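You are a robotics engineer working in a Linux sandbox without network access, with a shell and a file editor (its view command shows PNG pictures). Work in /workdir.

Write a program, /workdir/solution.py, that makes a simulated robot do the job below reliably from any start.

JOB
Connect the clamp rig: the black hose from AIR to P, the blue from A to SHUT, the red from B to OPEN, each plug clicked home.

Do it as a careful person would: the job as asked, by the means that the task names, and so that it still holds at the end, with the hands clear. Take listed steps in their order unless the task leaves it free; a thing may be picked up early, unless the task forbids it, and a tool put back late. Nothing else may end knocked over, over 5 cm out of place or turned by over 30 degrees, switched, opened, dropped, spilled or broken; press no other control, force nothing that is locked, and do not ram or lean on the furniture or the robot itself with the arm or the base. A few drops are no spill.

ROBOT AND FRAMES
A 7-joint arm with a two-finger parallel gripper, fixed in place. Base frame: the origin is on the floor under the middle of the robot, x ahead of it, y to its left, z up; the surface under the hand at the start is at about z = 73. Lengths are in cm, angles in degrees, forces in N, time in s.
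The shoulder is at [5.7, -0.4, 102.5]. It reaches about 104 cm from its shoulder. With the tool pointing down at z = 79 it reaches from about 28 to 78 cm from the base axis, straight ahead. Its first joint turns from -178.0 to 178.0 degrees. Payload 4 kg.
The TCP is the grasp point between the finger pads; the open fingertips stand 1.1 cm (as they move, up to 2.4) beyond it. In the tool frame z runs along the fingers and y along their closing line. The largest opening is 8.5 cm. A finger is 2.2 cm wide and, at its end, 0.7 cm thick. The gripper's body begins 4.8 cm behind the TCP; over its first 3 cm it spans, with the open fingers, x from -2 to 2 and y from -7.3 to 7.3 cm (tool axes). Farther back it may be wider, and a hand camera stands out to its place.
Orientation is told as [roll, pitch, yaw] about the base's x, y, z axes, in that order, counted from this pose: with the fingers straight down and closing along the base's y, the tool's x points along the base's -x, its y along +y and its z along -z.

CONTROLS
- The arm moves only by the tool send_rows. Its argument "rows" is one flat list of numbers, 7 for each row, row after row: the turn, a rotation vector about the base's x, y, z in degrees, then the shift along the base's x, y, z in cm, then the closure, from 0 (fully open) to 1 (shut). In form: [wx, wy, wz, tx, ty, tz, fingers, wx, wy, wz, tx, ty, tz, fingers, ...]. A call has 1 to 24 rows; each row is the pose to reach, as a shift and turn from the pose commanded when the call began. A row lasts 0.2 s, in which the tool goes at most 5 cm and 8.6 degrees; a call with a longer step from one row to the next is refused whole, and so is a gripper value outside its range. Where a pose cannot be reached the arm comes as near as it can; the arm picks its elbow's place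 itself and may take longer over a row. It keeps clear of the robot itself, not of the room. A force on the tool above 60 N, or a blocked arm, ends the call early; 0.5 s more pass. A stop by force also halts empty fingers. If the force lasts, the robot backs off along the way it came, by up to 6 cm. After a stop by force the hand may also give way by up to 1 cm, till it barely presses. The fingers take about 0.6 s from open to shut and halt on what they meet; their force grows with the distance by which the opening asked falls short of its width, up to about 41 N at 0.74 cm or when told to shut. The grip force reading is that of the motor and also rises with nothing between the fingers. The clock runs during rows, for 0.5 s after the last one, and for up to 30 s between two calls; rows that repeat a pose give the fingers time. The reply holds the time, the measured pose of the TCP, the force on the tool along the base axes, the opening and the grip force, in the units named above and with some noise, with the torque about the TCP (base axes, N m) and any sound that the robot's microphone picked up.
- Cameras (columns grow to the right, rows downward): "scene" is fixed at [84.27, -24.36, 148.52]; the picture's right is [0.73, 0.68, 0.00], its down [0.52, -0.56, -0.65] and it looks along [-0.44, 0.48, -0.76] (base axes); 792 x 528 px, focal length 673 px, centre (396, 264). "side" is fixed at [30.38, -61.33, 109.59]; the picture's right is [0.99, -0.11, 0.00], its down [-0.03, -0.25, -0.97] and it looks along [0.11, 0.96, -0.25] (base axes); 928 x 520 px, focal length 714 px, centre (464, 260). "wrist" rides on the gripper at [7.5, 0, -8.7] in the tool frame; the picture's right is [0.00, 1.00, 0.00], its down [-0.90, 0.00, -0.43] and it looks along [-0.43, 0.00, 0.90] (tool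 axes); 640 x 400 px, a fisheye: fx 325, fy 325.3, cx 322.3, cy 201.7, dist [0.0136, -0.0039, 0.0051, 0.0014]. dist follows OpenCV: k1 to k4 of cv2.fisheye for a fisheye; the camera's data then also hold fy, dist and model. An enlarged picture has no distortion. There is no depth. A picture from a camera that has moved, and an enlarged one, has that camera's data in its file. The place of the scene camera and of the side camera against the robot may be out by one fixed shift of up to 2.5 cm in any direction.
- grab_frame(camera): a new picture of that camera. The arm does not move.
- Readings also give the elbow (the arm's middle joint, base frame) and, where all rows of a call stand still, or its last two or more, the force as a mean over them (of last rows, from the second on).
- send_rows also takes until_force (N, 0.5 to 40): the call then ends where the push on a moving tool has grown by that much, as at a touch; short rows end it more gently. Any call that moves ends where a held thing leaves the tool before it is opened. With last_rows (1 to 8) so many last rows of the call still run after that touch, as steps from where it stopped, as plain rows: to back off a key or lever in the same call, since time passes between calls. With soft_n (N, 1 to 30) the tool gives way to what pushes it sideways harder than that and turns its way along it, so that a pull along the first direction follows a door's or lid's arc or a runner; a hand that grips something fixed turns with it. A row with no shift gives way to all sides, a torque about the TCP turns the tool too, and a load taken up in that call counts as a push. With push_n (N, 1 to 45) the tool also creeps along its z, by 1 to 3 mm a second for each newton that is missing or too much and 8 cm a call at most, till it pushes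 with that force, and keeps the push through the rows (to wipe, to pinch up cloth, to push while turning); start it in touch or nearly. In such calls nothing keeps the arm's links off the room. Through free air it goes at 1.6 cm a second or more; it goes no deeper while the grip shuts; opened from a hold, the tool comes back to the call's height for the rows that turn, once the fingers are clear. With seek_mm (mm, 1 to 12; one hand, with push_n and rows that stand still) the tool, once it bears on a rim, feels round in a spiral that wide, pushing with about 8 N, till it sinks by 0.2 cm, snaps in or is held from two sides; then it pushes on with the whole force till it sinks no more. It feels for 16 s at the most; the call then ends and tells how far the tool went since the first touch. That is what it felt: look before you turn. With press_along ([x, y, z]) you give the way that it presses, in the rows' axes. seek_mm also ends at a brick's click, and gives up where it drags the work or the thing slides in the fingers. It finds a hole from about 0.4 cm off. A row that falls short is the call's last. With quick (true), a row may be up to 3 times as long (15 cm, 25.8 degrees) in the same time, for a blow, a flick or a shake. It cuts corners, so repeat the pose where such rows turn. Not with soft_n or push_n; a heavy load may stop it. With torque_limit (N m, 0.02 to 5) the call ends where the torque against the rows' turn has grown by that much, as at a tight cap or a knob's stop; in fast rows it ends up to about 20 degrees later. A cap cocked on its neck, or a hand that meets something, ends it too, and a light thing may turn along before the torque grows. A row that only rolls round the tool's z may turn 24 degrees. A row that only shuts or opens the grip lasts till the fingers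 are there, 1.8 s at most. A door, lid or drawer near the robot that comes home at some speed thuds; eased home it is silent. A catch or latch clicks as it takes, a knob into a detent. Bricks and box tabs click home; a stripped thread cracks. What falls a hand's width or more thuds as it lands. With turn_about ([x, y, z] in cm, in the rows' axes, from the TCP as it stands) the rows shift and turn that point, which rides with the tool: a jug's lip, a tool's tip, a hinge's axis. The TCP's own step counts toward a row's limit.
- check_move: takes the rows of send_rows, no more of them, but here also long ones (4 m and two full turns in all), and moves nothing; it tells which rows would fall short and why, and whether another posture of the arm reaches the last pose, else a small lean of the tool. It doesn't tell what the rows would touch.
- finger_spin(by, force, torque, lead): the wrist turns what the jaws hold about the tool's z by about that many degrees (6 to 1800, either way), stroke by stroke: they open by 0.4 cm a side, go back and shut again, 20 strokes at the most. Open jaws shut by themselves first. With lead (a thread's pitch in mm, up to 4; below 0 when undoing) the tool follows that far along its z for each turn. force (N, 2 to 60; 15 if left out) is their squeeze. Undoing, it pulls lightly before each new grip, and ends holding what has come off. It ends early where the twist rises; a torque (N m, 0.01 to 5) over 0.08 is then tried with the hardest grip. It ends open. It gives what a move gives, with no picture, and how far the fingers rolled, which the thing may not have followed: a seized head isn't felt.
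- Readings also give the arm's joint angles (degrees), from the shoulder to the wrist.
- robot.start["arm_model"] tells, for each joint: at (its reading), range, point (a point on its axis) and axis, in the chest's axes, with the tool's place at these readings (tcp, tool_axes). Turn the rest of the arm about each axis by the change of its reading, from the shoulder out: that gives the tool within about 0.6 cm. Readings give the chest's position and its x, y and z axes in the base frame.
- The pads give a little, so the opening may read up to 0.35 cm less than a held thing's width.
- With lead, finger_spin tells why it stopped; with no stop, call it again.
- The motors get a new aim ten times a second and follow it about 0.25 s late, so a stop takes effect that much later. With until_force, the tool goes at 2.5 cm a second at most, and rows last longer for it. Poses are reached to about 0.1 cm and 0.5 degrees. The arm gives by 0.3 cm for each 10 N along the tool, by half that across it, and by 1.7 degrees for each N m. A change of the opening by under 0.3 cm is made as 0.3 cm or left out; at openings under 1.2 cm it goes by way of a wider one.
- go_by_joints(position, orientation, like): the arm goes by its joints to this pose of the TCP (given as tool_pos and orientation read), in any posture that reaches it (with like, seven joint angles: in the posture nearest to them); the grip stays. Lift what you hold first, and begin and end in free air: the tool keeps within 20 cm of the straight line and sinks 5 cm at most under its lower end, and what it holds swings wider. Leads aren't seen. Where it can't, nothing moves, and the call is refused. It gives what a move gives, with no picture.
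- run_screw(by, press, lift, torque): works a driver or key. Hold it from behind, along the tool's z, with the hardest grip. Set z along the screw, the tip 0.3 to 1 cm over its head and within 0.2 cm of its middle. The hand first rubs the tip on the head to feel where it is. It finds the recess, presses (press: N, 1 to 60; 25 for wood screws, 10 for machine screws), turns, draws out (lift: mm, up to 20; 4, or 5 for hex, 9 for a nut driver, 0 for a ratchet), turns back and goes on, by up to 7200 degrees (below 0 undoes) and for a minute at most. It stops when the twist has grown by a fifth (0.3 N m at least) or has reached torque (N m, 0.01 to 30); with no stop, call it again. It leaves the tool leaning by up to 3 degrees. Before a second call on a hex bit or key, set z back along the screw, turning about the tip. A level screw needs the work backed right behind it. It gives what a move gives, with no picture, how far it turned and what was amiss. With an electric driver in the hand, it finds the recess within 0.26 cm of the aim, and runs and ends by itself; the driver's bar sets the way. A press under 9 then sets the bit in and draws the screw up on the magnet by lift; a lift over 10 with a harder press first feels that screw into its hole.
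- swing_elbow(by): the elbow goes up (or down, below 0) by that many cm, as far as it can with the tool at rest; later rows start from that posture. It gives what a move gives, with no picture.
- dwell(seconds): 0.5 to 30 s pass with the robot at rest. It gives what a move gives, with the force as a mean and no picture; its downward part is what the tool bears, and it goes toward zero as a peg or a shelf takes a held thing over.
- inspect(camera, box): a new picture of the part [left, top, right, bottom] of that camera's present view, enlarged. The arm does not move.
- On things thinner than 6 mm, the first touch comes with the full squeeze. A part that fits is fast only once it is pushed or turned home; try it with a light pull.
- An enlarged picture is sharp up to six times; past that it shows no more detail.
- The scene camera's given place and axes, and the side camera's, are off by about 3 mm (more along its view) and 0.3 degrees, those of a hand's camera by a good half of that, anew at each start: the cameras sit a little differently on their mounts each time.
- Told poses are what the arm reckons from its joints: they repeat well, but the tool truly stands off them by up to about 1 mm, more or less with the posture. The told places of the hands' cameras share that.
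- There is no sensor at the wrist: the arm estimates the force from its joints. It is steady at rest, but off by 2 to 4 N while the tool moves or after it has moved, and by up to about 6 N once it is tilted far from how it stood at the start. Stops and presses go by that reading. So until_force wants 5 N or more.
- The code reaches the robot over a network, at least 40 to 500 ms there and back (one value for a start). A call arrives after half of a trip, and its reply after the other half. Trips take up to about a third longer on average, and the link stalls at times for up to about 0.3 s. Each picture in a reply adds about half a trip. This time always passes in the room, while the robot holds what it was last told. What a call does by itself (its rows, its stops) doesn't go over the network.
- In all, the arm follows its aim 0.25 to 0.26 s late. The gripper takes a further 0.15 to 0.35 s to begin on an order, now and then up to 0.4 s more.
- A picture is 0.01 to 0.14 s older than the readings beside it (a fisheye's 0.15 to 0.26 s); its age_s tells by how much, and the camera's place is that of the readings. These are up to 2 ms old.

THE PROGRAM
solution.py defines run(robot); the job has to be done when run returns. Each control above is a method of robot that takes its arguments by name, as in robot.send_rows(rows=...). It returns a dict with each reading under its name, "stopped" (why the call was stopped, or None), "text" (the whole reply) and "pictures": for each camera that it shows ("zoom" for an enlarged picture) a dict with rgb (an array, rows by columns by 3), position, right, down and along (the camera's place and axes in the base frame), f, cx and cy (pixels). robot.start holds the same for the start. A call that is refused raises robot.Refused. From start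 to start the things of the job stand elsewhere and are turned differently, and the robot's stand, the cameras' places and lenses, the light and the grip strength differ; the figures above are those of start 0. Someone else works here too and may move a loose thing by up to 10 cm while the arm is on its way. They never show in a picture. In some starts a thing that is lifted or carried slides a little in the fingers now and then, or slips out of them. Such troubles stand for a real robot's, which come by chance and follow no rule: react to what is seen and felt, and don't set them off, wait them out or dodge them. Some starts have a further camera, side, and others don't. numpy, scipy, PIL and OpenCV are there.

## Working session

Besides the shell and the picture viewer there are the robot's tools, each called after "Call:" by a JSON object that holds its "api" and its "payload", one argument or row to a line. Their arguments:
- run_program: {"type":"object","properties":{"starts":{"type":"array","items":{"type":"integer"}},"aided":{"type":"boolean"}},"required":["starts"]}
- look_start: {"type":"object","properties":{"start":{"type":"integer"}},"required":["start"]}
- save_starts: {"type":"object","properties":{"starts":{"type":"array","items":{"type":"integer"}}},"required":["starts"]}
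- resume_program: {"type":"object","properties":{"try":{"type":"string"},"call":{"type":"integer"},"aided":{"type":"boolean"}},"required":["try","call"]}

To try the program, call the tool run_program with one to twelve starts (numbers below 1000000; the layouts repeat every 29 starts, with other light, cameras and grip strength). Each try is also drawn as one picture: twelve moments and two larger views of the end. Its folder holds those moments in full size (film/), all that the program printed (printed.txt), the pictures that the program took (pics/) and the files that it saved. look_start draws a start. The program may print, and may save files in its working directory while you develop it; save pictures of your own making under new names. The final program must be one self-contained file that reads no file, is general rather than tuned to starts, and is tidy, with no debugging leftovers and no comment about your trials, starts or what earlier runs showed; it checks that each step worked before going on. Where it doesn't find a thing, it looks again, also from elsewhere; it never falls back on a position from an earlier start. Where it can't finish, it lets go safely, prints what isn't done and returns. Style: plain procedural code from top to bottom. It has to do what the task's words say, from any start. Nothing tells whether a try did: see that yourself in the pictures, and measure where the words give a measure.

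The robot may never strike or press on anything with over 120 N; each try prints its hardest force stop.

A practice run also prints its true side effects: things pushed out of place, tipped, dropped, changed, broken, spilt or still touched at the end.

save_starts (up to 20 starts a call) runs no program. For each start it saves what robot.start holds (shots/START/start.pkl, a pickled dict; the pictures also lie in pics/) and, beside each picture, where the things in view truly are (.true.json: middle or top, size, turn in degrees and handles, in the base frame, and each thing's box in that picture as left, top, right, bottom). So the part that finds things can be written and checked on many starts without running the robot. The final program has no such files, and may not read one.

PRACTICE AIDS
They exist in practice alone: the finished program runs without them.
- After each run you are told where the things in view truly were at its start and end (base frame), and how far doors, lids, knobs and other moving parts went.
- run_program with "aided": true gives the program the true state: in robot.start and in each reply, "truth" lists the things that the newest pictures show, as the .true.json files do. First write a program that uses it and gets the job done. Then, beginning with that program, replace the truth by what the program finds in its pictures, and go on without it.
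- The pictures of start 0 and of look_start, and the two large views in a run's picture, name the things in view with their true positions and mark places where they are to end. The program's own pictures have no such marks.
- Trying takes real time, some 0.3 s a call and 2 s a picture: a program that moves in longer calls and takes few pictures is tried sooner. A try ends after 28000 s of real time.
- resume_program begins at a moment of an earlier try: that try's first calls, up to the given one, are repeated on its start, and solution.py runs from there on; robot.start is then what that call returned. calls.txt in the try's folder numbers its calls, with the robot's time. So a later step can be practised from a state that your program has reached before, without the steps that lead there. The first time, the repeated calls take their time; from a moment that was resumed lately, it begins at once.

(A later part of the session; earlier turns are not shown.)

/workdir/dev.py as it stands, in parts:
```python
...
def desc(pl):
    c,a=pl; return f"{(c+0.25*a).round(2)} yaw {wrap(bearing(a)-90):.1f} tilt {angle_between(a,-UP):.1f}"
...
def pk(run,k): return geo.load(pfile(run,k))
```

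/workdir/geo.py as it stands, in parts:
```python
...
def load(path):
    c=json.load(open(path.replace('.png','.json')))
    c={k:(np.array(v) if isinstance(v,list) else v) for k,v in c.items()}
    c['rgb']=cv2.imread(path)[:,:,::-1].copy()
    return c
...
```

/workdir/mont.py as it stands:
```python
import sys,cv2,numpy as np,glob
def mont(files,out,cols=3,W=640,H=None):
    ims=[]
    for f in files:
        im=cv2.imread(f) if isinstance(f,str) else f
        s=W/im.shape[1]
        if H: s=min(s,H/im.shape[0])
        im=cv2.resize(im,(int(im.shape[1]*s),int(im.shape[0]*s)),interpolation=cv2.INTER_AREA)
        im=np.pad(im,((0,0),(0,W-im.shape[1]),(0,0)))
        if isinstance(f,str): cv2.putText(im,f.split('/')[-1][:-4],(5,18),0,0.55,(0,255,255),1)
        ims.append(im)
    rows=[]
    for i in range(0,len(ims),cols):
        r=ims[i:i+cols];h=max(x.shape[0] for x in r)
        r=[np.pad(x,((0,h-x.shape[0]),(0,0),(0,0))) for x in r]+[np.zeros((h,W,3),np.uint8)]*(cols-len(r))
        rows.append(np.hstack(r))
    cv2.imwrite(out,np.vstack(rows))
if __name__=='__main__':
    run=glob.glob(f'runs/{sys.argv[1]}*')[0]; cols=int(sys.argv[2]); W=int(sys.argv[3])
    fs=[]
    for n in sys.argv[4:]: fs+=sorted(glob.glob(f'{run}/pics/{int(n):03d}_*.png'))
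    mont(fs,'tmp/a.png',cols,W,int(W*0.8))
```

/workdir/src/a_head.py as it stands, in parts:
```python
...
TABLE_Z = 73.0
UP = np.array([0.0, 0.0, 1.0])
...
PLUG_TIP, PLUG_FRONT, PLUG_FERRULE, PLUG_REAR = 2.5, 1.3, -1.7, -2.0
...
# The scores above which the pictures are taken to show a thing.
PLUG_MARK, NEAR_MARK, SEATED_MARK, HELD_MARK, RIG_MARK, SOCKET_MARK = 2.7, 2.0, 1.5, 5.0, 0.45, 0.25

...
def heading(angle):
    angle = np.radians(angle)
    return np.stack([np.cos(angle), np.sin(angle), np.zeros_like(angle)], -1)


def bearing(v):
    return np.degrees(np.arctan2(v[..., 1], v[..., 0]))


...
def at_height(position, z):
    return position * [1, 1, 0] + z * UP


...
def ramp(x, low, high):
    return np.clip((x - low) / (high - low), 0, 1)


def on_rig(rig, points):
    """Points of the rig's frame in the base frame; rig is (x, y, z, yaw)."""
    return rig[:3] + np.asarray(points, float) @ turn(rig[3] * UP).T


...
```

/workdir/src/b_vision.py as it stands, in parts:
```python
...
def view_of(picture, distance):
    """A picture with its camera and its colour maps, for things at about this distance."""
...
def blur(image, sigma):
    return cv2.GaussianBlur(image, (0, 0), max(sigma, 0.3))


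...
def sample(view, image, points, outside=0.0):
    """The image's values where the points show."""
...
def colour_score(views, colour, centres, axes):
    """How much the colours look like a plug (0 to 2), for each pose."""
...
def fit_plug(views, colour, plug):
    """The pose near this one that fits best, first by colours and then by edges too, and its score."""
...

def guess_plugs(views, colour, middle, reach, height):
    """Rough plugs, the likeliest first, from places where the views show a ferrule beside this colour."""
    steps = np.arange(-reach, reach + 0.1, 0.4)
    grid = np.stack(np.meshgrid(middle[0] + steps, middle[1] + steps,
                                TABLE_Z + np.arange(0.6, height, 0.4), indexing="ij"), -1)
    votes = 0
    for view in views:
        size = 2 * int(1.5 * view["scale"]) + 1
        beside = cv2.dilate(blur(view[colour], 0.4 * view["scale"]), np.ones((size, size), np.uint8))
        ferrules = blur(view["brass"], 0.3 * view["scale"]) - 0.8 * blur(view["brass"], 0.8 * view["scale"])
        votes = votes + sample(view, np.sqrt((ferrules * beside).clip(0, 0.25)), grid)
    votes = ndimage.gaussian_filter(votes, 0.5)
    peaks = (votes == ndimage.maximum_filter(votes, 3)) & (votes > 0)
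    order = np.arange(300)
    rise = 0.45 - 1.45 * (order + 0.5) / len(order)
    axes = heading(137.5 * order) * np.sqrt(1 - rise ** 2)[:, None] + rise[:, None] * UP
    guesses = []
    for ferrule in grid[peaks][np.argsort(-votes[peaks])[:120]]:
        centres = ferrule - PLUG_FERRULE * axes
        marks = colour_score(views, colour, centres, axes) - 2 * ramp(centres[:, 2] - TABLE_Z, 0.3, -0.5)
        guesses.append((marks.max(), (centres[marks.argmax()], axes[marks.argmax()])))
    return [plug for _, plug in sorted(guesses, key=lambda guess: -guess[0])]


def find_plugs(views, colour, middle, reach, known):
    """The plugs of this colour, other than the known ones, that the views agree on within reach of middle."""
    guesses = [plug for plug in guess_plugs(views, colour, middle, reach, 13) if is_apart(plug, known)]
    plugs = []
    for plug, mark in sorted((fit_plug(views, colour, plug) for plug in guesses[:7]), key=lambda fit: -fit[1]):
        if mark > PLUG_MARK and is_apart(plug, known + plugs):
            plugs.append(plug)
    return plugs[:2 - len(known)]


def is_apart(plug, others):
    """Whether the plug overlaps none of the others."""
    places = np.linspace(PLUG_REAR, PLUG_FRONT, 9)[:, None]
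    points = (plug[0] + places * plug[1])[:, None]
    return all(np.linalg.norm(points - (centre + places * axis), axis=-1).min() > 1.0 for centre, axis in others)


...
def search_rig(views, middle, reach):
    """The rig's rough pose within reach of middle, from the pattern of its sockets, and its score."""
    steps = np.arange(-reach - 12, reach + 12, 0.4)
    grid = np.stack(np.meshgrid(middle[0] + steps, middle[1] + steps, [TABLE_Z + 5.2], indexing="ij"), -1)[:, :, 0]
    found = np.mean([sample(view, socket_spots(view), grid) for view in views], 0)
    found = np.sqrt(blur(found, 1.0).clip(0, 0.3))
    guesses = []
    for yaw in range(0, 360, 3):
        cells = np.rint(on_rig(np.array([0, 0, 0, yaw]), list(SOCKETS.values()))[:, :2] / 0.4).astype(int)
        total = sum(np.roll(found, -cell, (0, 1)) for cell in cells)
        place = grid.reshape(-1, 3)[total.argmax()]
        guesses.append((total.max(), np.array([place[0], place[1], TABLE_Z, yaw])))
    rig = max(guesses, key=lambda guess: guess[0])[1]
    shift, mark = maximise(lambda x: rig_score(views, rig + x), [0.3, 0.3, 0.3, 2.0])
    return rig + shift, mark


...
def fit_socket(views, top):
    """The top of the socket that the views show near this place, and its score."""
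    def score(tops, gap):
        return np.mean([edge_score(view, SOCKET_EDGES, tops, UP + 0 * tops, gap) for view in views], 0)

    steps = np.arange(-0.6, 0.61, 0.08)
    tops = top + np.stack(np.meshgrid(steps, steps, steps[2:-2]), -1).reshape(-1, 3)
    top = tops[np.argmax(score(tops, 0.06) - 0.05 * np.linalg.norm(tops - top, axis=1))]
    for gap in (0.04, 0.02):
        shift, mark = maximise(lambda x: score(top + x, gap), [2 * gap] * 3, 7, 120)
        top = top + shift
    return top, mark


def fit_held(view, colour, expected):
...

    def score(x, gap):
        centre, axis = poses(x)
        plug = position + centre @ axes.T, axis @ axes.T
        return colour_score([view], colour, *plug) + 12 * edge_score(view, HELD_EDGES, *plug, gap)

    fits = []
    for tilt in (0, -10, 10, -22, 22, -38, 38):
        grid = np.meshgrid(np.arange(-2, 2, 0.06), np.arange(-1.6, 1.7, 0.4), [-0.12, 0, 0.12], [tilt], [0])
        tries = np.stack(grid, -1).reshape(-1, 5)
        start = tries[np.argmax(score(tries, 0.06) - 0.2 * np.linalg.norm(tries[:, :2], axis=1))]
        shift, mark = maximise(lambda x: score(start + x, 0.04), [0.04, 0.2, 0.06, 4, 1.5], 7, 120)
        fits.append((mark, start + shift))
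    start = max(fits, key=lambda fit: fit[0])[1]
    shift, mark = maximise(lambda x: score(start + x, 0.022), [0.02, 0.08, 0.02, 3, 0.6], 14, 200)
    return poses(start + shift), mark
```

View /workdir/tmp/a.png

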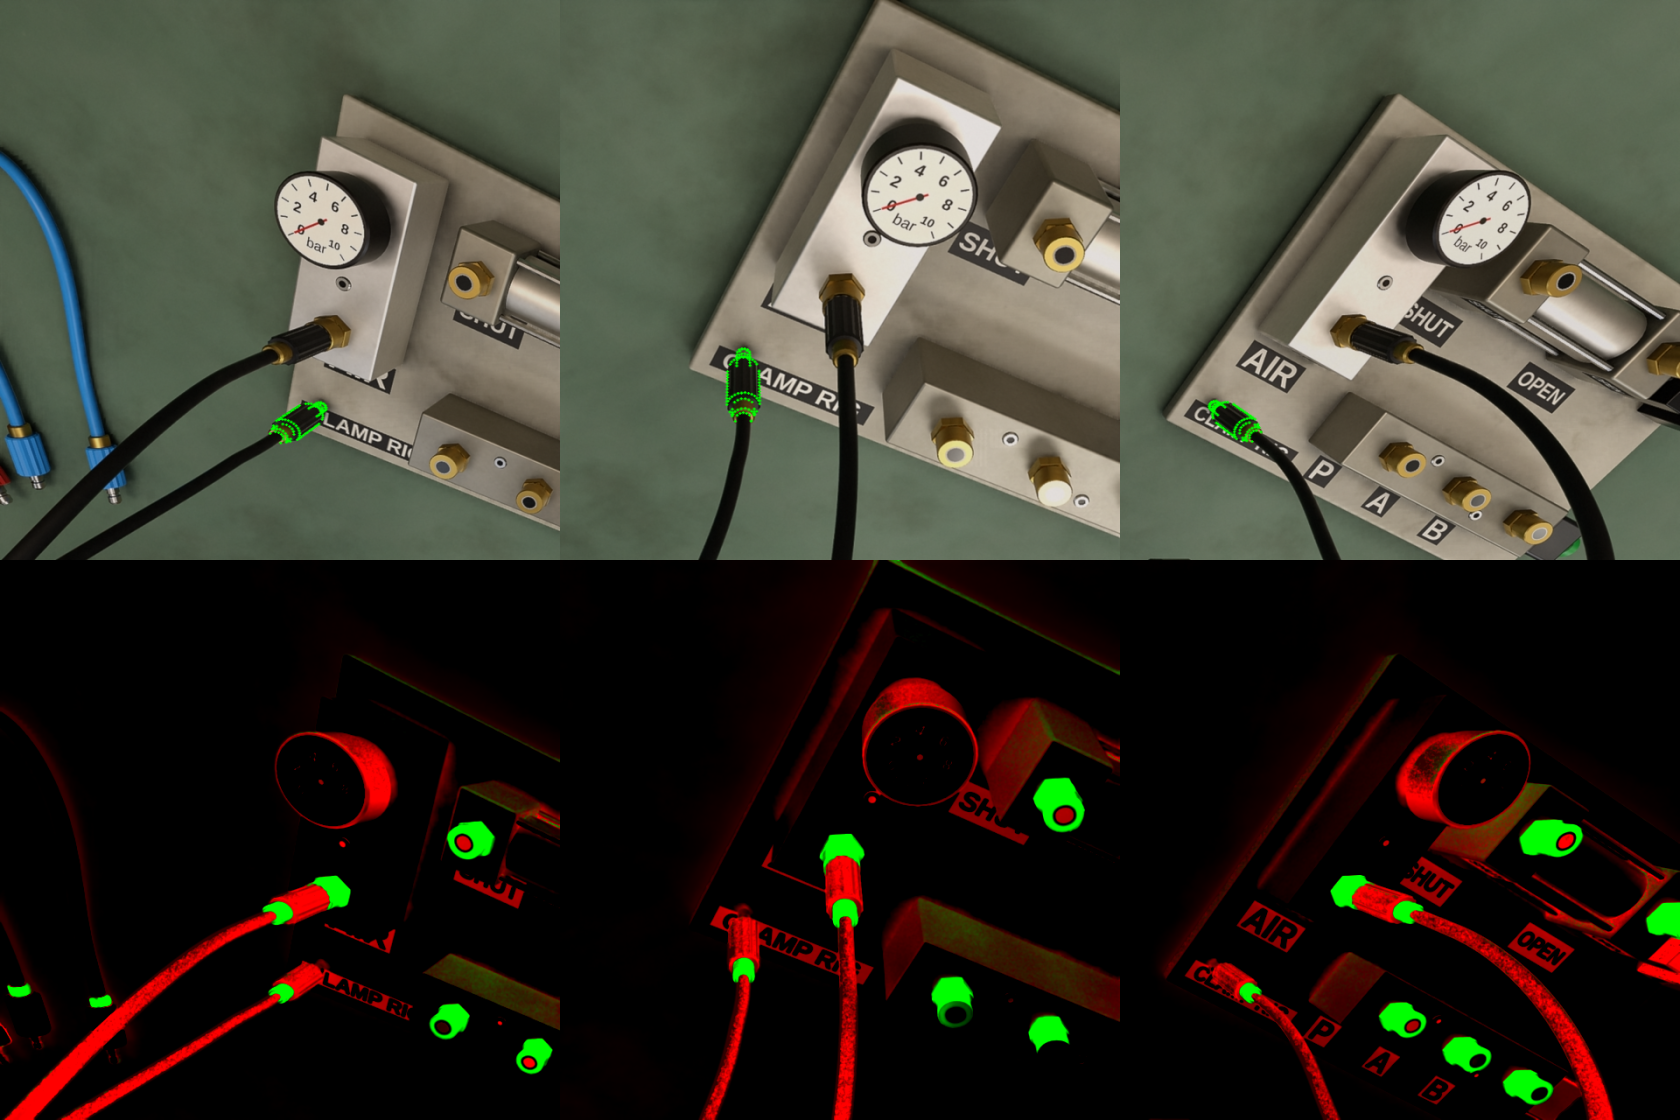

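```bash
cd /workdir; python3 - <<'E'
s=open('src/b_vision.py').read()
old=s[s.index('def guess_plugs('):s.index('def find_plugs(')]
new='''def ferrule_votes(views, colour, points):
    """How well the views agree that a brass ferrule, with this colour beside it, is at each of the points."""
    votes = 0
    for view in views:
        if (colour, "ferrules") not in view:
            size = 2 * int(1.5 * view["scale"]) + 1
            beside = cv2.dilate(blur(view[colour], 0.4 * view["scale"]), np.ones((size, size), np.uint8))
            brass = blur(view["brass"], 0.3 * view["scale"]) - 0.8 * blur(view["brass"], 0.8 * view["scale"])
            view[colour, "ferrules"] = np.sqrt((brass * beside).clip(0, 0.5))
        votes = votes + sample(view, view[colour, "ferrules"], points)
    return votes


def guess_plugs(views, colour, middle, reach, height):
    """Rough plugs within reach of middle and up to this height over the table, the likeliest first."""
    steps = np.arange(-reach, reach + 0.1, 0.4)
    grid = lattice(middle[0] + steps, middle[1] + steps, TABLE_Z + np.arange(0.6, height, 0.4))
    votes = ndimage.gaussian_filter(ferrule_votes(views, colour, grid), 0.5)
    peaks = (votes == ndimage.maximum_filter(votes, 3)) & (votes > 0)
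    nudges = lattice(*[np.linspace(-0.3, 0.3, 7)] * 3).reshape(-1, 3)
    order = np.arange(400)
    slope = 0.45 - 1.45 * (order + 0.5) / len(order)
    axes = heading(137.5 * order) * np.sqrt(1 - slope ** 2)[:, None] + slope[:, None] * UP
    guesses = []
    for peak in grid[peaks][np.argsort(-votes[peaks])[:100]]:
        ferrule = peak + nudges[ferrule_votes(views, colour, peak + nudges).argmax()]
        centres = ferrule - PLUG_FERRULE * axes
        marks = colour_score(views, colour, centres, axes) - 2 * ramp(centres[:, 2] - TABLE_Z, 0.3, -0.5)
        for _ in range(2):
            best = marks.argmax()
            guesses.append((marks[best], (centres[best], axes[best])))
            marks = np.where(axes @ axes[best] > 0.8, -1, marks)
    return [plug for _, plug in sorted(guesses, key=lambda guess: -guess[0])]


'''
s=s.replace(old,new).replace('guesses[:7]','guesses[:8]')
s=s.replace('''np.stack(np.meshgrid(middle[0] + steps, middle[1] + steps, [TABLE_Z + 5.2], indexing="ij"), -1)[:, :, 0]''','''lattice(middle[0] + steps, middle[1] + steps, [TABLE_Z + 5.2])[:, :, 0]''')
s=s.replace('''np.stack(np.meshgrid(steps, steps, steps[2:-2]), -1).reshape(-1, 3)''','''lattice(steps, steps, steps[2:-2]).reshape(-1, 3)''')
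s=s.replace('''        grid = np.meshgrid(np.arange(-2, 2, 0.06), np.arange(-1.6, 1.7, 0.4), [-0.12, 0, 0.12], [tilt], [0])
        tries = np.stack(grid, -1).reshape(-1, 5)
''','''        tries = lattice(np.arange(-2, 2, 0.06), np.arange(-1.6, 1.7, 0.4), [-0.12, 0, 0.12], [tilt], [0]).reshape(-1, 5)
''')
s=s.rstrip('\n')+'''


def find_wall(views, place, away):
    """The straight edge beyond this place, roughly towards away, where the table meets something darker.

    It is given as (outward normal, distance along it), or None where there is no such edge.
    """
    normals = heading(away + np.arange(-70, 71, 2.0))
    outs, alongs = np.arange(3, 60, 1.0), np.arange(-45, 46, 1.5)
    points = at_height(place, TABLE_Z) + (outs[:, None, None, None] * normals[:, None]
                                          + alongs[:, None] * np.cross(UP, normals)[:, None])
    marks = 0
    for view in views:
        light = sample(view, np.log(blur(view["rgb"][..., 1], 2.0) + 8), points, np.nan)
        drops = np.minimum(light[:-6] - light[4:-2], light[2:-4] - light[6:])
        marks = marks + np.nan_to_num(drops).clip(-0.3, 0.3).mean(-1)
    out, direction = np.unravel_index(marks.argmax(), marks.shape)
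    normal = normals[direction]
    return (normal, place @ normal + outs[out + 3]) if marks.max() > WALL_MARK else None


'''
open('src/b_vision.py','w').write(s)
s=open('src/a_head.py').read()
s=s.replace('''def on_rig(''','''def lattice(*steps):
    return np.stack(np.meshgrid(*steps, indexing="ij"), -1)


def on_rig(''')
s=s.replace('PLUG_MARK, NEAR_MARK, SEATED_MARK, HELD_MARK, RIG_MARK, SOCKET_MARK = 2.7, 2.0, 1.5, 5.0, 0.45, 0.25','PLUG_MARK, NEAR_MARK, SEATED_MARK, HELD_MARK = 3.0, 2.7, 2.3, 4.5\nRIG_MARK, SOCKET_MARK, WALL_MARK = 0.45, 0.25, 0.06')
open('src/a_head.py','w').write(s)
E
cat > t15.py <<'E'
from dev import *
rng=np.random.default_rng(1)
for run,ks,known,mid in (('013_start0',(40,41,42),[(np.array([53.35,8.25,80.3]),-UP)],[53.3,8.3]),('013_start0',(47,48,49),[(np.array([53.35,8.25,80.3]),-UP)],[53.3,8.3]),('012',(15,16,17),[(np.array([53.35,8.25,80.3]),-UP)],[53.3,8.3]),('012',(18,19,20),[(np.array([53.35,8.25,80.3]),-UP)],[53.3,8.3]),('013_start0',(30,31,32),[],[44,22])):
    ps=[pk(run,k) for k in ks]; t=time.time()
    for i in range(4):
        vs=[view_of(p,38) for p in ps]; d=rng.normal(0,0.2,3)*[1,1,0.5]
        for v in vs: v['eye']=v['eye']+d
        g=[q for q in guess_plugs(vs,'black',mid,12,13) if is_apart(q,known)]
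        f=[fit_plug(vs,'black',q) for q in g[:8]]; k=np.argmax([x[1] for x in f])
        print(run,ks,[round(float(colour_score(vs,'black',*a)),2) for a in g[:4]],[round(x[1],1) for x in np.array(f,object)],desc((f[k][0][0]-d,f[k][0][1])))
    print((time.time()-t)/4)
E
python3 t15.py | sed 's/np.float64//g'
cat > t16.py <<'E'
from dev import *
import dev; dev.WALL_MARK=0
L=pickle.load(open('tmp/layouts.pkl','rb'))
for s in range(40):
    st=pickle.load(open(f'shots/{s}/start.pkl','rb')); rig,pl=L[s%29]; out=[]
    vs=[view_of(st['pictures'][c],40) for c in ('wrist','scene')]
    for col in ('black','red'):
        place=pl[col][0][0]
        for v in (vs[:1],vs[1:],vs):
            dev.WALL_MARK=0; n,d=find_wall(v,place,bearing(place-rig[:3])); m=0
            for th in (0.03,0.06,0.1,0.15,0.2,0.3):
                dev.WALL_MARK=th
                if find_wall(v,place,bearing(place-rig[:3])): m=th
            out.append(f"{bearing(n):4.0f}/{d:3.0f}/{m:.2f}")
    print(s,' '.join(out),'red gap',round(d-place@n))
E
python3 t16.py
```

```text
013_start0 (40, 41, 42) [0.93, 0.87, 0.74, 0.69] [(4.2), (2.2), (2.5), (2.2), (2.1), (2.2), (2.8), (2.5)] [47.36 11.45 76.28] yaw -9.4 tilt 5.4
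013_start0 (40, 41, 42) [1.03, 0.82, 0.75, 0.7] [(4.2), (2.2), (2.5), (2.4), (2.1), (2.2), (2.2), (1.9)] [47.36 11.45 76.28] yaw -9.7 tilt 5.3
013_start0 (40, 41, 42) [0.97, 0.86, 0.75, 0.73] [(4.2), (2.2), (2.5), (2.4), (2.8), (2.1), (2.0), (2.5)] [47.36 11.46 76.28] yaw -9.1 tilt 5.3
013_start0 (40, 41, 42) [1.06, 0.83, 0.75, 0.72] [(4.2), (2.2), (2.5), (2.3), (2.8), (2.1), (2.2), (1.9)] [47.36 11.45 76.28] yaw -8.9 tilt 5.3
0.9822786450386047
013_start0 (47, 48, 49) [0.94, 0.8, 0.72, 0.7] [(3.8), (3.6), (2.2), (2.6), (2.2), (1.7), (2.3), (1.7)] [51.61  0.35 75.59] yaw -172.3 tilt 53.8
013_start0 (47, 48, 49) [0.97, 0.84, 0.68, 0.68] [(3.8), (2.4), (2.6), (2.2), (2.3), (1.7), (2.1), (2.0)] [51.61  0.35 75.59] yaw -172.3 tilt 53.8
013_start0 (47, 48, 49) [0.92, 0.79, 0.76, 0.76] [(3.8), (3.8), (2.1), (2.4), (2.1), (2.3), (1.6), (2.2)] [51.6   0.35 75.59] yaw -173.1 tilt 54.3
013_start0 (47, 48, 49) [0.92, 0.77, 0.71, 0.7] [(3.8), (3.1), (2.2), (2.4), (2.3), (1.7), (2.2), (2.2)] [51.61  0.35 75.59] yaw -172.4 tilt 53.9
0.971342146396637
012 (15, 16, 17) [0.78, 0.76, 0.72, 0.71] [(2.7), (2.2), (2.1), (2.1), (1.9), (2.0), (2.2), (2.6)] [52.93  9.44 78.4 ] yaw 27.8 tilt 118.2
012 (15, 16, 17) [0.77, 0.77, 0.71, 0.7] [(2.1), (2.7), (2.1), (2.2), (2.6), (2.1), (1.9), (2.0)] [52.92  9.47 78.36] yaw 27.8 tilt 118.4
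012 (15, 16, 17) [0.76, 0.74, 0.71, 0.7] [(2.7), (2.2), (2.1), (2.1), (2.1), (1.9), (2.0), (1.7)] [52.93  9.46 78.39] yaw 28.7 tilt 117.3
012 (15, 16, 17) [0.77, 0.76, 0.76, 0.71] [(2.1), (2.7), (2.7), (2.1), (2.1), (2.2), (1.9), (1.9)] [52.93  9.45 78.39] yaw 28.0 tilt 118.2
0.9761069416999817
012 (18, 19, 20) [0.91, 0.79, 0.71, 0.67] [(3.6), (2.5), (2.2), (2.3), (2.6), (2.1), (2.7), (2.8)] [46.91  6.52 76.35] yaw 12.1 tilt 18.4
012 (18, 19, 20) [0.89, 0.79, 0.71, 0.67] [(3.0), (2.3), (2.2), (2.5), (2.4), (2.6), (2.1), (2.7)] [46.94  7.1  76.57] yaw 12.9 tilt 36.9
012 (18, 19, 20) [0.88, 0.8, 0.71, 0.64] [(3.0), (2.5), (2.2), (2.6), (2.6), (2.3), (2.1), (2.7)] [46.6   7.17 76.33] yaw 19.1 tilt 44.4
012 (18, 19, 20) [0.87, 0.8, 0.71, 0.65] [(3.1), (2.3), (2.2), (2.3), (2.6), (2.1), (2.6), (2.2)] [46.7   6.66 76.34] yaw 22.9 tilt 25.4
0.936997652053833
013_start0 (30, 31, 32) [1.42, 1.37, 1.33, 1.01] [(3.8), (3.8), (3.7), (2.8), (2.2), (2.3), (2.7), (2.8)] [46.69 27.18 73.68] yaw -112.2 tilt 85.0
013_start0 (30, 31, 32) [1.38, 1.32, 0.97, 0.96] [(3.8), (3.7), (2.2), (2.3), (2.3), (3.2), (2.1), (3.1)] [46.69 27.18 73.67] yaw -112.1 tilt 85.1
013_start0 (30, 31, 32) [1.38, 1.34, 0.97, 0.95] [(3.8), (3.7), (2.2), (2.8), (2.3), (3.2), (2.1), (2.2)] [46.69 27.18 73.68] yaw -112.0 tilt 85.0
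013_start0 (30, 31, 32) [1.37, 1.29, 0.95, 0.93] [(3.8), (3.7), (2.2), (2.3), (2.8), (3.2), (2.1), (2.2)] [46.69 27.18 73.7 ] yaw -112.2 tilt 85.2
0.9661455154418945
0   88/ 60/0.10   90/ 61/0.15   90/ 60/0.20   91/ 57/0.10  179/-24/0.20   89/ 60/0.30 red gap 26
1  134/ 35/0.15  134/ 37/0.20  134/ 36/0.30  132/ 38/0.10  136/ 34/0.20  132/ 38/0.20 red gap 27
2   -1/ 70/0.10   89/-12/0.20   89/-13/0.20   -2/ 70/0.10   90/-13/0.20   90/-14/0.20 red gap 15
3   90/ 58/0.10   88/ 64/0.20   88/ 61/0.20   87/ 61/0.10   89/ 64/0.20   89/ 61/0.20 red gap 27
4  111/ 46/0.10   89/ 76/0.20   89/ 77/0.15  179/-19/0.20  179/-18/0.20  179/-18/0.30 red gap 11
5  131/ 40/0.06  133/ 41/0.20  129/ 43/0.20  133/ 36/0.06  133/ 41/0.15  127/ 44/0.20 red gap 29
6  106/ 33/0.06  136/ 36/0.20  130/ 41/0.20  131/ 38/0.06  135/ 36/0.20  129/ 42/0.20 red gap 27
7   88/ 59/0.10   90/ 60/0.20   90/ 59/0.30   88/ 59/0.10   92/ 58/0.20   88/ 60/0.30 red gap 25
8   90/ 59/0.10   90/ 62/0.15   90/ 60/0.20   91/ 57/0.15   91/ 61/0.15   87/ 62/0.20 red gap 26
9   92/ 52/0.20   88/ 59/0.20   92/ 52/0.30   92/ 51/0.15 -180/-24/0.20   88/ 55/0.20 red gap 26
10   94/ 43/0.06   90/ 51/0.15   90/ 50/0.20   90/ 48/0.06  180/-27/0.20   88/ 52/0.20 red gap 27
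11   89/ 65/0.10   91/ 67/0.15   89/ 65/0.20  179/-19/0.20  179/-18/0.20 -179/-19/0.30 red gap 12
12   92/ 56/0.15   90/ 60/0.15   90/ 59/0.30   91/ 58/0.15   91/ 60/0.15   89/ 60/0.30 red gap 26
13  129/ 12/0.10   91/ 68/0.15   89/ 65/0.15  128/ 12/0.10   88/ 70/0.15  174/-27/0.15 red gap 14
14   91/ 63/0.15   89/ 68/0.15   89/ 65/0.20   88/ 65/0.15  178/-16/0.20   90/ 64/0.20 red gap 26
15   72/ 80/0.03   92/ 53/0.20   90/ 55/0.20   72/ 79/0.03   90/ 55/0.15   90/ 55/0.20 red gap 26
16   89/ 56/0.15   91/ 54/0.20   91/ 54/0.30   89/ 54/0.10   89/ 56/0.20   89/ 55/0.30 red gap 27
17   90/ 59/0.15   86/ 64/0.10   86/ 64/0.20   92/ 57/0.10   86/ 64/0.06   88/ 62/0.20 red gap 26
18   90/ 69/0.15   88/ 76/0.20   90/ 69/0.20   92/ 67/0.15   88/ 76/0.20   90/ 69/0.20 red gap 26
19  134/ 39/0.10  134/ 42/0.20  132/ 43/0.20  134/ 40/0.10  134/ 43/0.20  130/ 45/0.20 red gap 26
20   92/ 57/0.15   88/ 65/0.15   92/ 57/0.20   88/ 61/0.15  178/-23/0.20   92/ 57/0.20 red gap 25
21  135/ 34/0.10  133/ 41/0.20  135/ 40/0.20  135/ 34/0.15  133/ 41/0.20  137/ 38/0.20 red gap 31
22   92/ 62/0.15   90/ 70/0.15   90/ 65/0.20   91/ 63/0.15   91/ 69/0.15   89/ 66/0.20 red gap 27
23  179/-30/0.20  179/-29/0.20  179/-30/0.30  180/-30/0.20  178/-28/0.20  180/-30/0.30 red gap 10
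24  128/ 15/0.10   90/ 74/0.20  110/ 40/0.15  109/ 41/0.10   89/ 75/0.20  109/ 41/0.15 red gap 14
25   86/ 58/0.10   90/ 56/0.20   90/ 55/0.30 -179/-30/0.20  179/-29/0.20 -179/-30/0.30 red gap 11
26   91/ 58/0.10   91/ 62/0.20   91/ 59/0.20   91/ 58/0.10   89/ 63/0.20   89/ 60/0.20 red gap 26
27   91/ 52/0.15   89/ 56/0.20   91/ 53/0.30   92/ 52/0.15  178/-26/0.20   90/ 55/0.30 red gap 27
28   -1/ 64/0.15   89/-12/0.20   -1/ 65/0.30   -0/ 64/0.15   -0/ 66/0.20   -0/ 65/0.30 red gap 26
29   34/ 95/0.06   92/ 59/0.15   90/ 61/0.20   79/ 73/0.03  179/-23/0.20  179/-23/0.20 red gap 16
30  134/ 35/0.20  134/ 39/0.20  134/ 35/0.20  134/ 34/0.15  134/ 39/0.20  134/ 35/0.20 red gap 26
31   -1/ 70/0.15   89/-13/0.20   89/-13/0.30    0/ 68/0.15   90/-14/0.20   90/-14/0.30 red gap 15
32   88/ 60/0.15   90/ 62/0.15   90/ 58/0.20   89/ 60/0.15   91/ 63/0.15   89/ 60/0.20 red gap 26
33   89/ 70/0.10   89/ 70/0.15   89/ 70/0.30   89/ 70/0.10  179/-18/0.20   89/ 70/0.30 red gap 27
34  135/ 34/0.15  135/ 36/0.20  133/ 37/0.30  135/ 33/0.10  135/ 35/0.15  133/ 36/0.20 red gap 26
35  104/ 62/0.03  134/ 39/0.20  134/ 39/0.20 -141/-35/0.06  135/ 37/0.15  135/ 37/0.15 red gap 28
36   18/ 94/0.03   90/ 61/0.20   88/ 61/0.20   32/100/0.03   90/ 60/0.15   88/ 62/0.15 red gap 27
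37   90/ 59/0.15   90/ 62/0.15   90/ 60/0.20   91/ 57/0.15   91/ 61/0.15   91/ 58/0.20 red gap 25
38   88/ 56/0.10   90/ 58/0.20   92/ 53/0.20   92/ 52/0.15 -180/-24/0.20   90/ 54/0.20 red gap 26
39   90/ 49/0.15   90/ 52/0.20   90/ 50/0.20   90/ 49/0.10  180/-29/0.20 -178/-29/0.20 red gap 16
```

```bash
cd /workdir; ls; wc -l src/*; cat build.sh; cat src/a_head.py
```

```text
body.py
build.sh
dev.py
final.py
geo.py
lib0.py
lib1.py
m.py
mont.py
pics
runs
shots
solution.py
src
start0
summary.txt
t1.py
t10.py
t11.py
t12.py
t13.py
t14.py
t15.py
t16.py
t2.py
t3.py
t4.py
t5.py
t6.py
t7.py
t8.py
t9.py
tmp
  132 src/a_head.py
  306 src/b_vision.py
  295 src/c_plan.py
  124 src/d_motion.py
  241 src/e_job.py
   75 src/z_dev.py
 1173 total
#!/bin/bash
cd /workdir; cat src/[a-y]_*.py > final.py; if [ "$1" = final ]; then cp final.py solution.py; else cat final.py src/z_dev.py > solution.py; fi; python3 -c "import ast;ast.parse(open('/workdir/solution.py').read())" && wc -l solution.py
"""Connect the clamp rig: black hose AIR-P, blue hose A-SHUT, red hose B-OPEN.

Lengths are in cm, angles in degrees.  A pose is (position, 3x3 axes).  A plug is
(centre of its body, unit axis towards its tip).
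"""
import cv2
import numpy as np
from scipy import ndimage
from scipy.spatial.transform import Rotation

HOSES = [("black", "AIR", "P"), ("blue", "A", "SHUT"), ("red", "B", "OPEN")]
TABLE_Z = 73.0
UP = np.array([0.0, 0.0, 1.0])
TOOL_DOWN = np.diag([-1.0, 1.0, -1.0])
BEARINGS = np.arange(0, 360, 10.0)

# The rig in its own frame, whose origin lies on the table under the middle of the plate.
SOCKETS = {"AIR": (-9.97, -0.8, 6.0), "P": (-2.65, -5.1, 6.0), "A": (2.15, -5.1, 6.0),
           "SHUT": (-3.85, 5.15, 6.6), "B": (6.95, -5.1, 6.0), "OPEN": (5.15, 5.1, 6.6)}
PLATE = (-13.5, 13.5, -9.5, 9.5, 1.0)
BLOCKS = [(-4.9, 9.15, -6.85, -3.35, 4.5), (9.2, 11.7, -6.7, -3.7, 4.2), (11.7, 14.0, -6.4, -4.0, 4.0),
          (-12.2, -7.7, -2.6, 8.0, 4.5), (-11.9, -7.9, 3.2, 7.2, 7.3), (-5.25, 6.55, 3.2, 7.1, 5.2),
          (6.6, 10.0, 3.6, 6.6, 4.3), (11.3, 13.3, 3.1, 6.8, 4.6)]

# Turned parts, along their axes.  Faces: (place, radius, radius of what stands out of it, way it faces).
# Rings: (place, radius).  Sides: (from, to, radius).
PLUG_FACES = [(2.5, 0.17, 0.0, 1), (1.3, 0.62, 0.29, 1), (-1.3, 0.59, 0.45, -1), (-2.0, 0.35, 0.3, -1)]
PLUG_RINGS = [(2.36, 0.29), (1.99, 0.29), (1.76, 0.29), (-1.2, 0.68), (-1.91, 0.45)]
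PLUG_SIDES = [(2.0, 2.36, 0.29), (1.4, 1.76, 0.29), (-1.91, -1.3, 0.45)]
BODY_SIDE = (-1.2, 1.24, 0.68)
SOCKET_FACES = [(0.0, 0.36, 0.0, 1), (0.0, 0.425, 0.0, 1), (-0.04, 0.73, 0.0, 1)]
SOCKET_RINGS = [(0.0, 0.36), (0.0, 0.425), (-0.04, 0.73)]
SOCKET_SIDES = [(-0.8, -0.07, 0.75)]
PLUG_TIP, PLUG_FRONT, PLUG_FERRULE, PLUG_REAR = 2.5, 1.3, -1.7, -2.0
HOSE_LENGTH = 32.0

# The scores above which the pictures are taken to show a thing.
PLUG_MARK, NEAR_MARK, SEATED_MARK, HELD_MARK = 3.0, 2.7, 2.3, 4.5
RIG_MARK, SOCKET_MARK, WALL_MARK = 0.45, 0.25, 0.06

# The arm, and the hand as boxes (x, |y|, z ranges in the tool's frame); the fingers' y counts from their pads.
SHOULDER = np.array([6.0, 0.0, 102.5])
UPPER_ARM, FOREARM, WRIST_TO_TCP = 42.07, 31.4, 30.95
FINGER_BOXES = [(-1.1, 1.1, 0, 0.8, 1.5, 2.43), (-1.1, 1.1, 0, 1.3, -1.4, 1.5),
                (-1.4, 1.4, 0, 3.0, -3.4, -1.4), (-2.0, 2.0, 0, 4.2, -5.0, -3.4)]
BODY_BOXES = [(-2.0, 2.0, 0, 6.6, -10.4, -5.0), (-3.75, 3.75, 0, 3.75, -31.0, -10.4),
              (-5.4, -3.1, 0, 1.7, -12.3, -8.3), (3.75, 9.8, 0, 2.2, -12.4, -8.5),
              (3.3, 7.7, 0, 4.3, -16.5, -14.2)]
PAD_CORNER = np.array([-1.1, 0.0, 2.43])
FULL_OPENING, GAP = 8.5, 2.7
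TETHER_Z, HIGH_Z, CARRY_Z = TABLE_Z + 17, TABLE_Z + 28, TABLE_Z + 38
HOVER = 5.5
TOO_COSTLY = 13.0
MOST_TRIES = 3


# ---------------------------------------------------------------- geometry

def unit(v):
    return v / (np.linalg.norm(v, axis=-1, keepdims=True) + 1e-12)


def dot(a, b):
    return np.sum(a * b, axis=-1, keepdims=True)


def turn(vector):
    return Rotation.from_rotvec(vector, degrees=True).as_matrix()


def turn_between(axes, other):
    return Rotation.from_matrix(other @ np.swapaxes(axes, -1, -2)).as_rotvec(degrees=True)


def heading(angle):
    angle = np.radians(angle)
    return np.stack([np.cos(angle), np.sin(angle), np.zeros_like(angle)], -1)


def bearing(v):
    return np.degrees(np.arctan2(v[..., 1], v[..., 0]))


def wrap(angle):
    return (angle + 180) % 360 - 180


def angle_between(a, b):
    return np.degrees(np.arccos(np.clip(dot(unit(a), unit(b))[..., 0], -1, 1)))


def span(a, b):
    """The level distance between two places."""
    return np.linalg.norm(a[..., :2] - b[..., :2], axis=-1)


def at_height(position, z):
    return position * [1, 1, 0] + z * UP


def across(axis):
    """Two unit vectors at right angles to the axis and to each other."""
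    first = unit(np.cross(axis, UP if abs(axis[2]) < 0.8 else [1.0, 0, 0]))
    return first, np.cross(axis, first)


def ramp(x, low, high):
    return np.clip((x - low) / (high - low), 0, 1)


def lattice(*steps):
    return np.stack(np.meshgrid(*steps, indexing="ij"), -1)


def on_rig(rig, points):
    """Points of the rig's frame in the base frame; rig is (x, y, z, yaw)."""
    return rig[:3] + np.asarray(points, float) @ turn(rig[3] * UP).T


def maximise(score, spread, rounds=10, count=200):
    """Cross-entropy search round zero.  score rates rows of parameters."""
    rng = np.random.default_rng(0)
    best, mean, shape = np.zeros(len(spread)), np.zeros(len(spread)), np.diag(np.square(spread))
    for _ in range(rounds):
        tries = np.vstack([best, mean, rng.multivariate_normal(mean, shape, count)])
        marks = score(tries)
        elite = tries[np.argsort(-marks)[:count // 8]]
        best, steps = elite[0], elite - mean
        mean, shape = elite.mean(0), 0.2 * shape + 0.8 * steps.T @ steps / len(elite)
    return best, marks.max()
```

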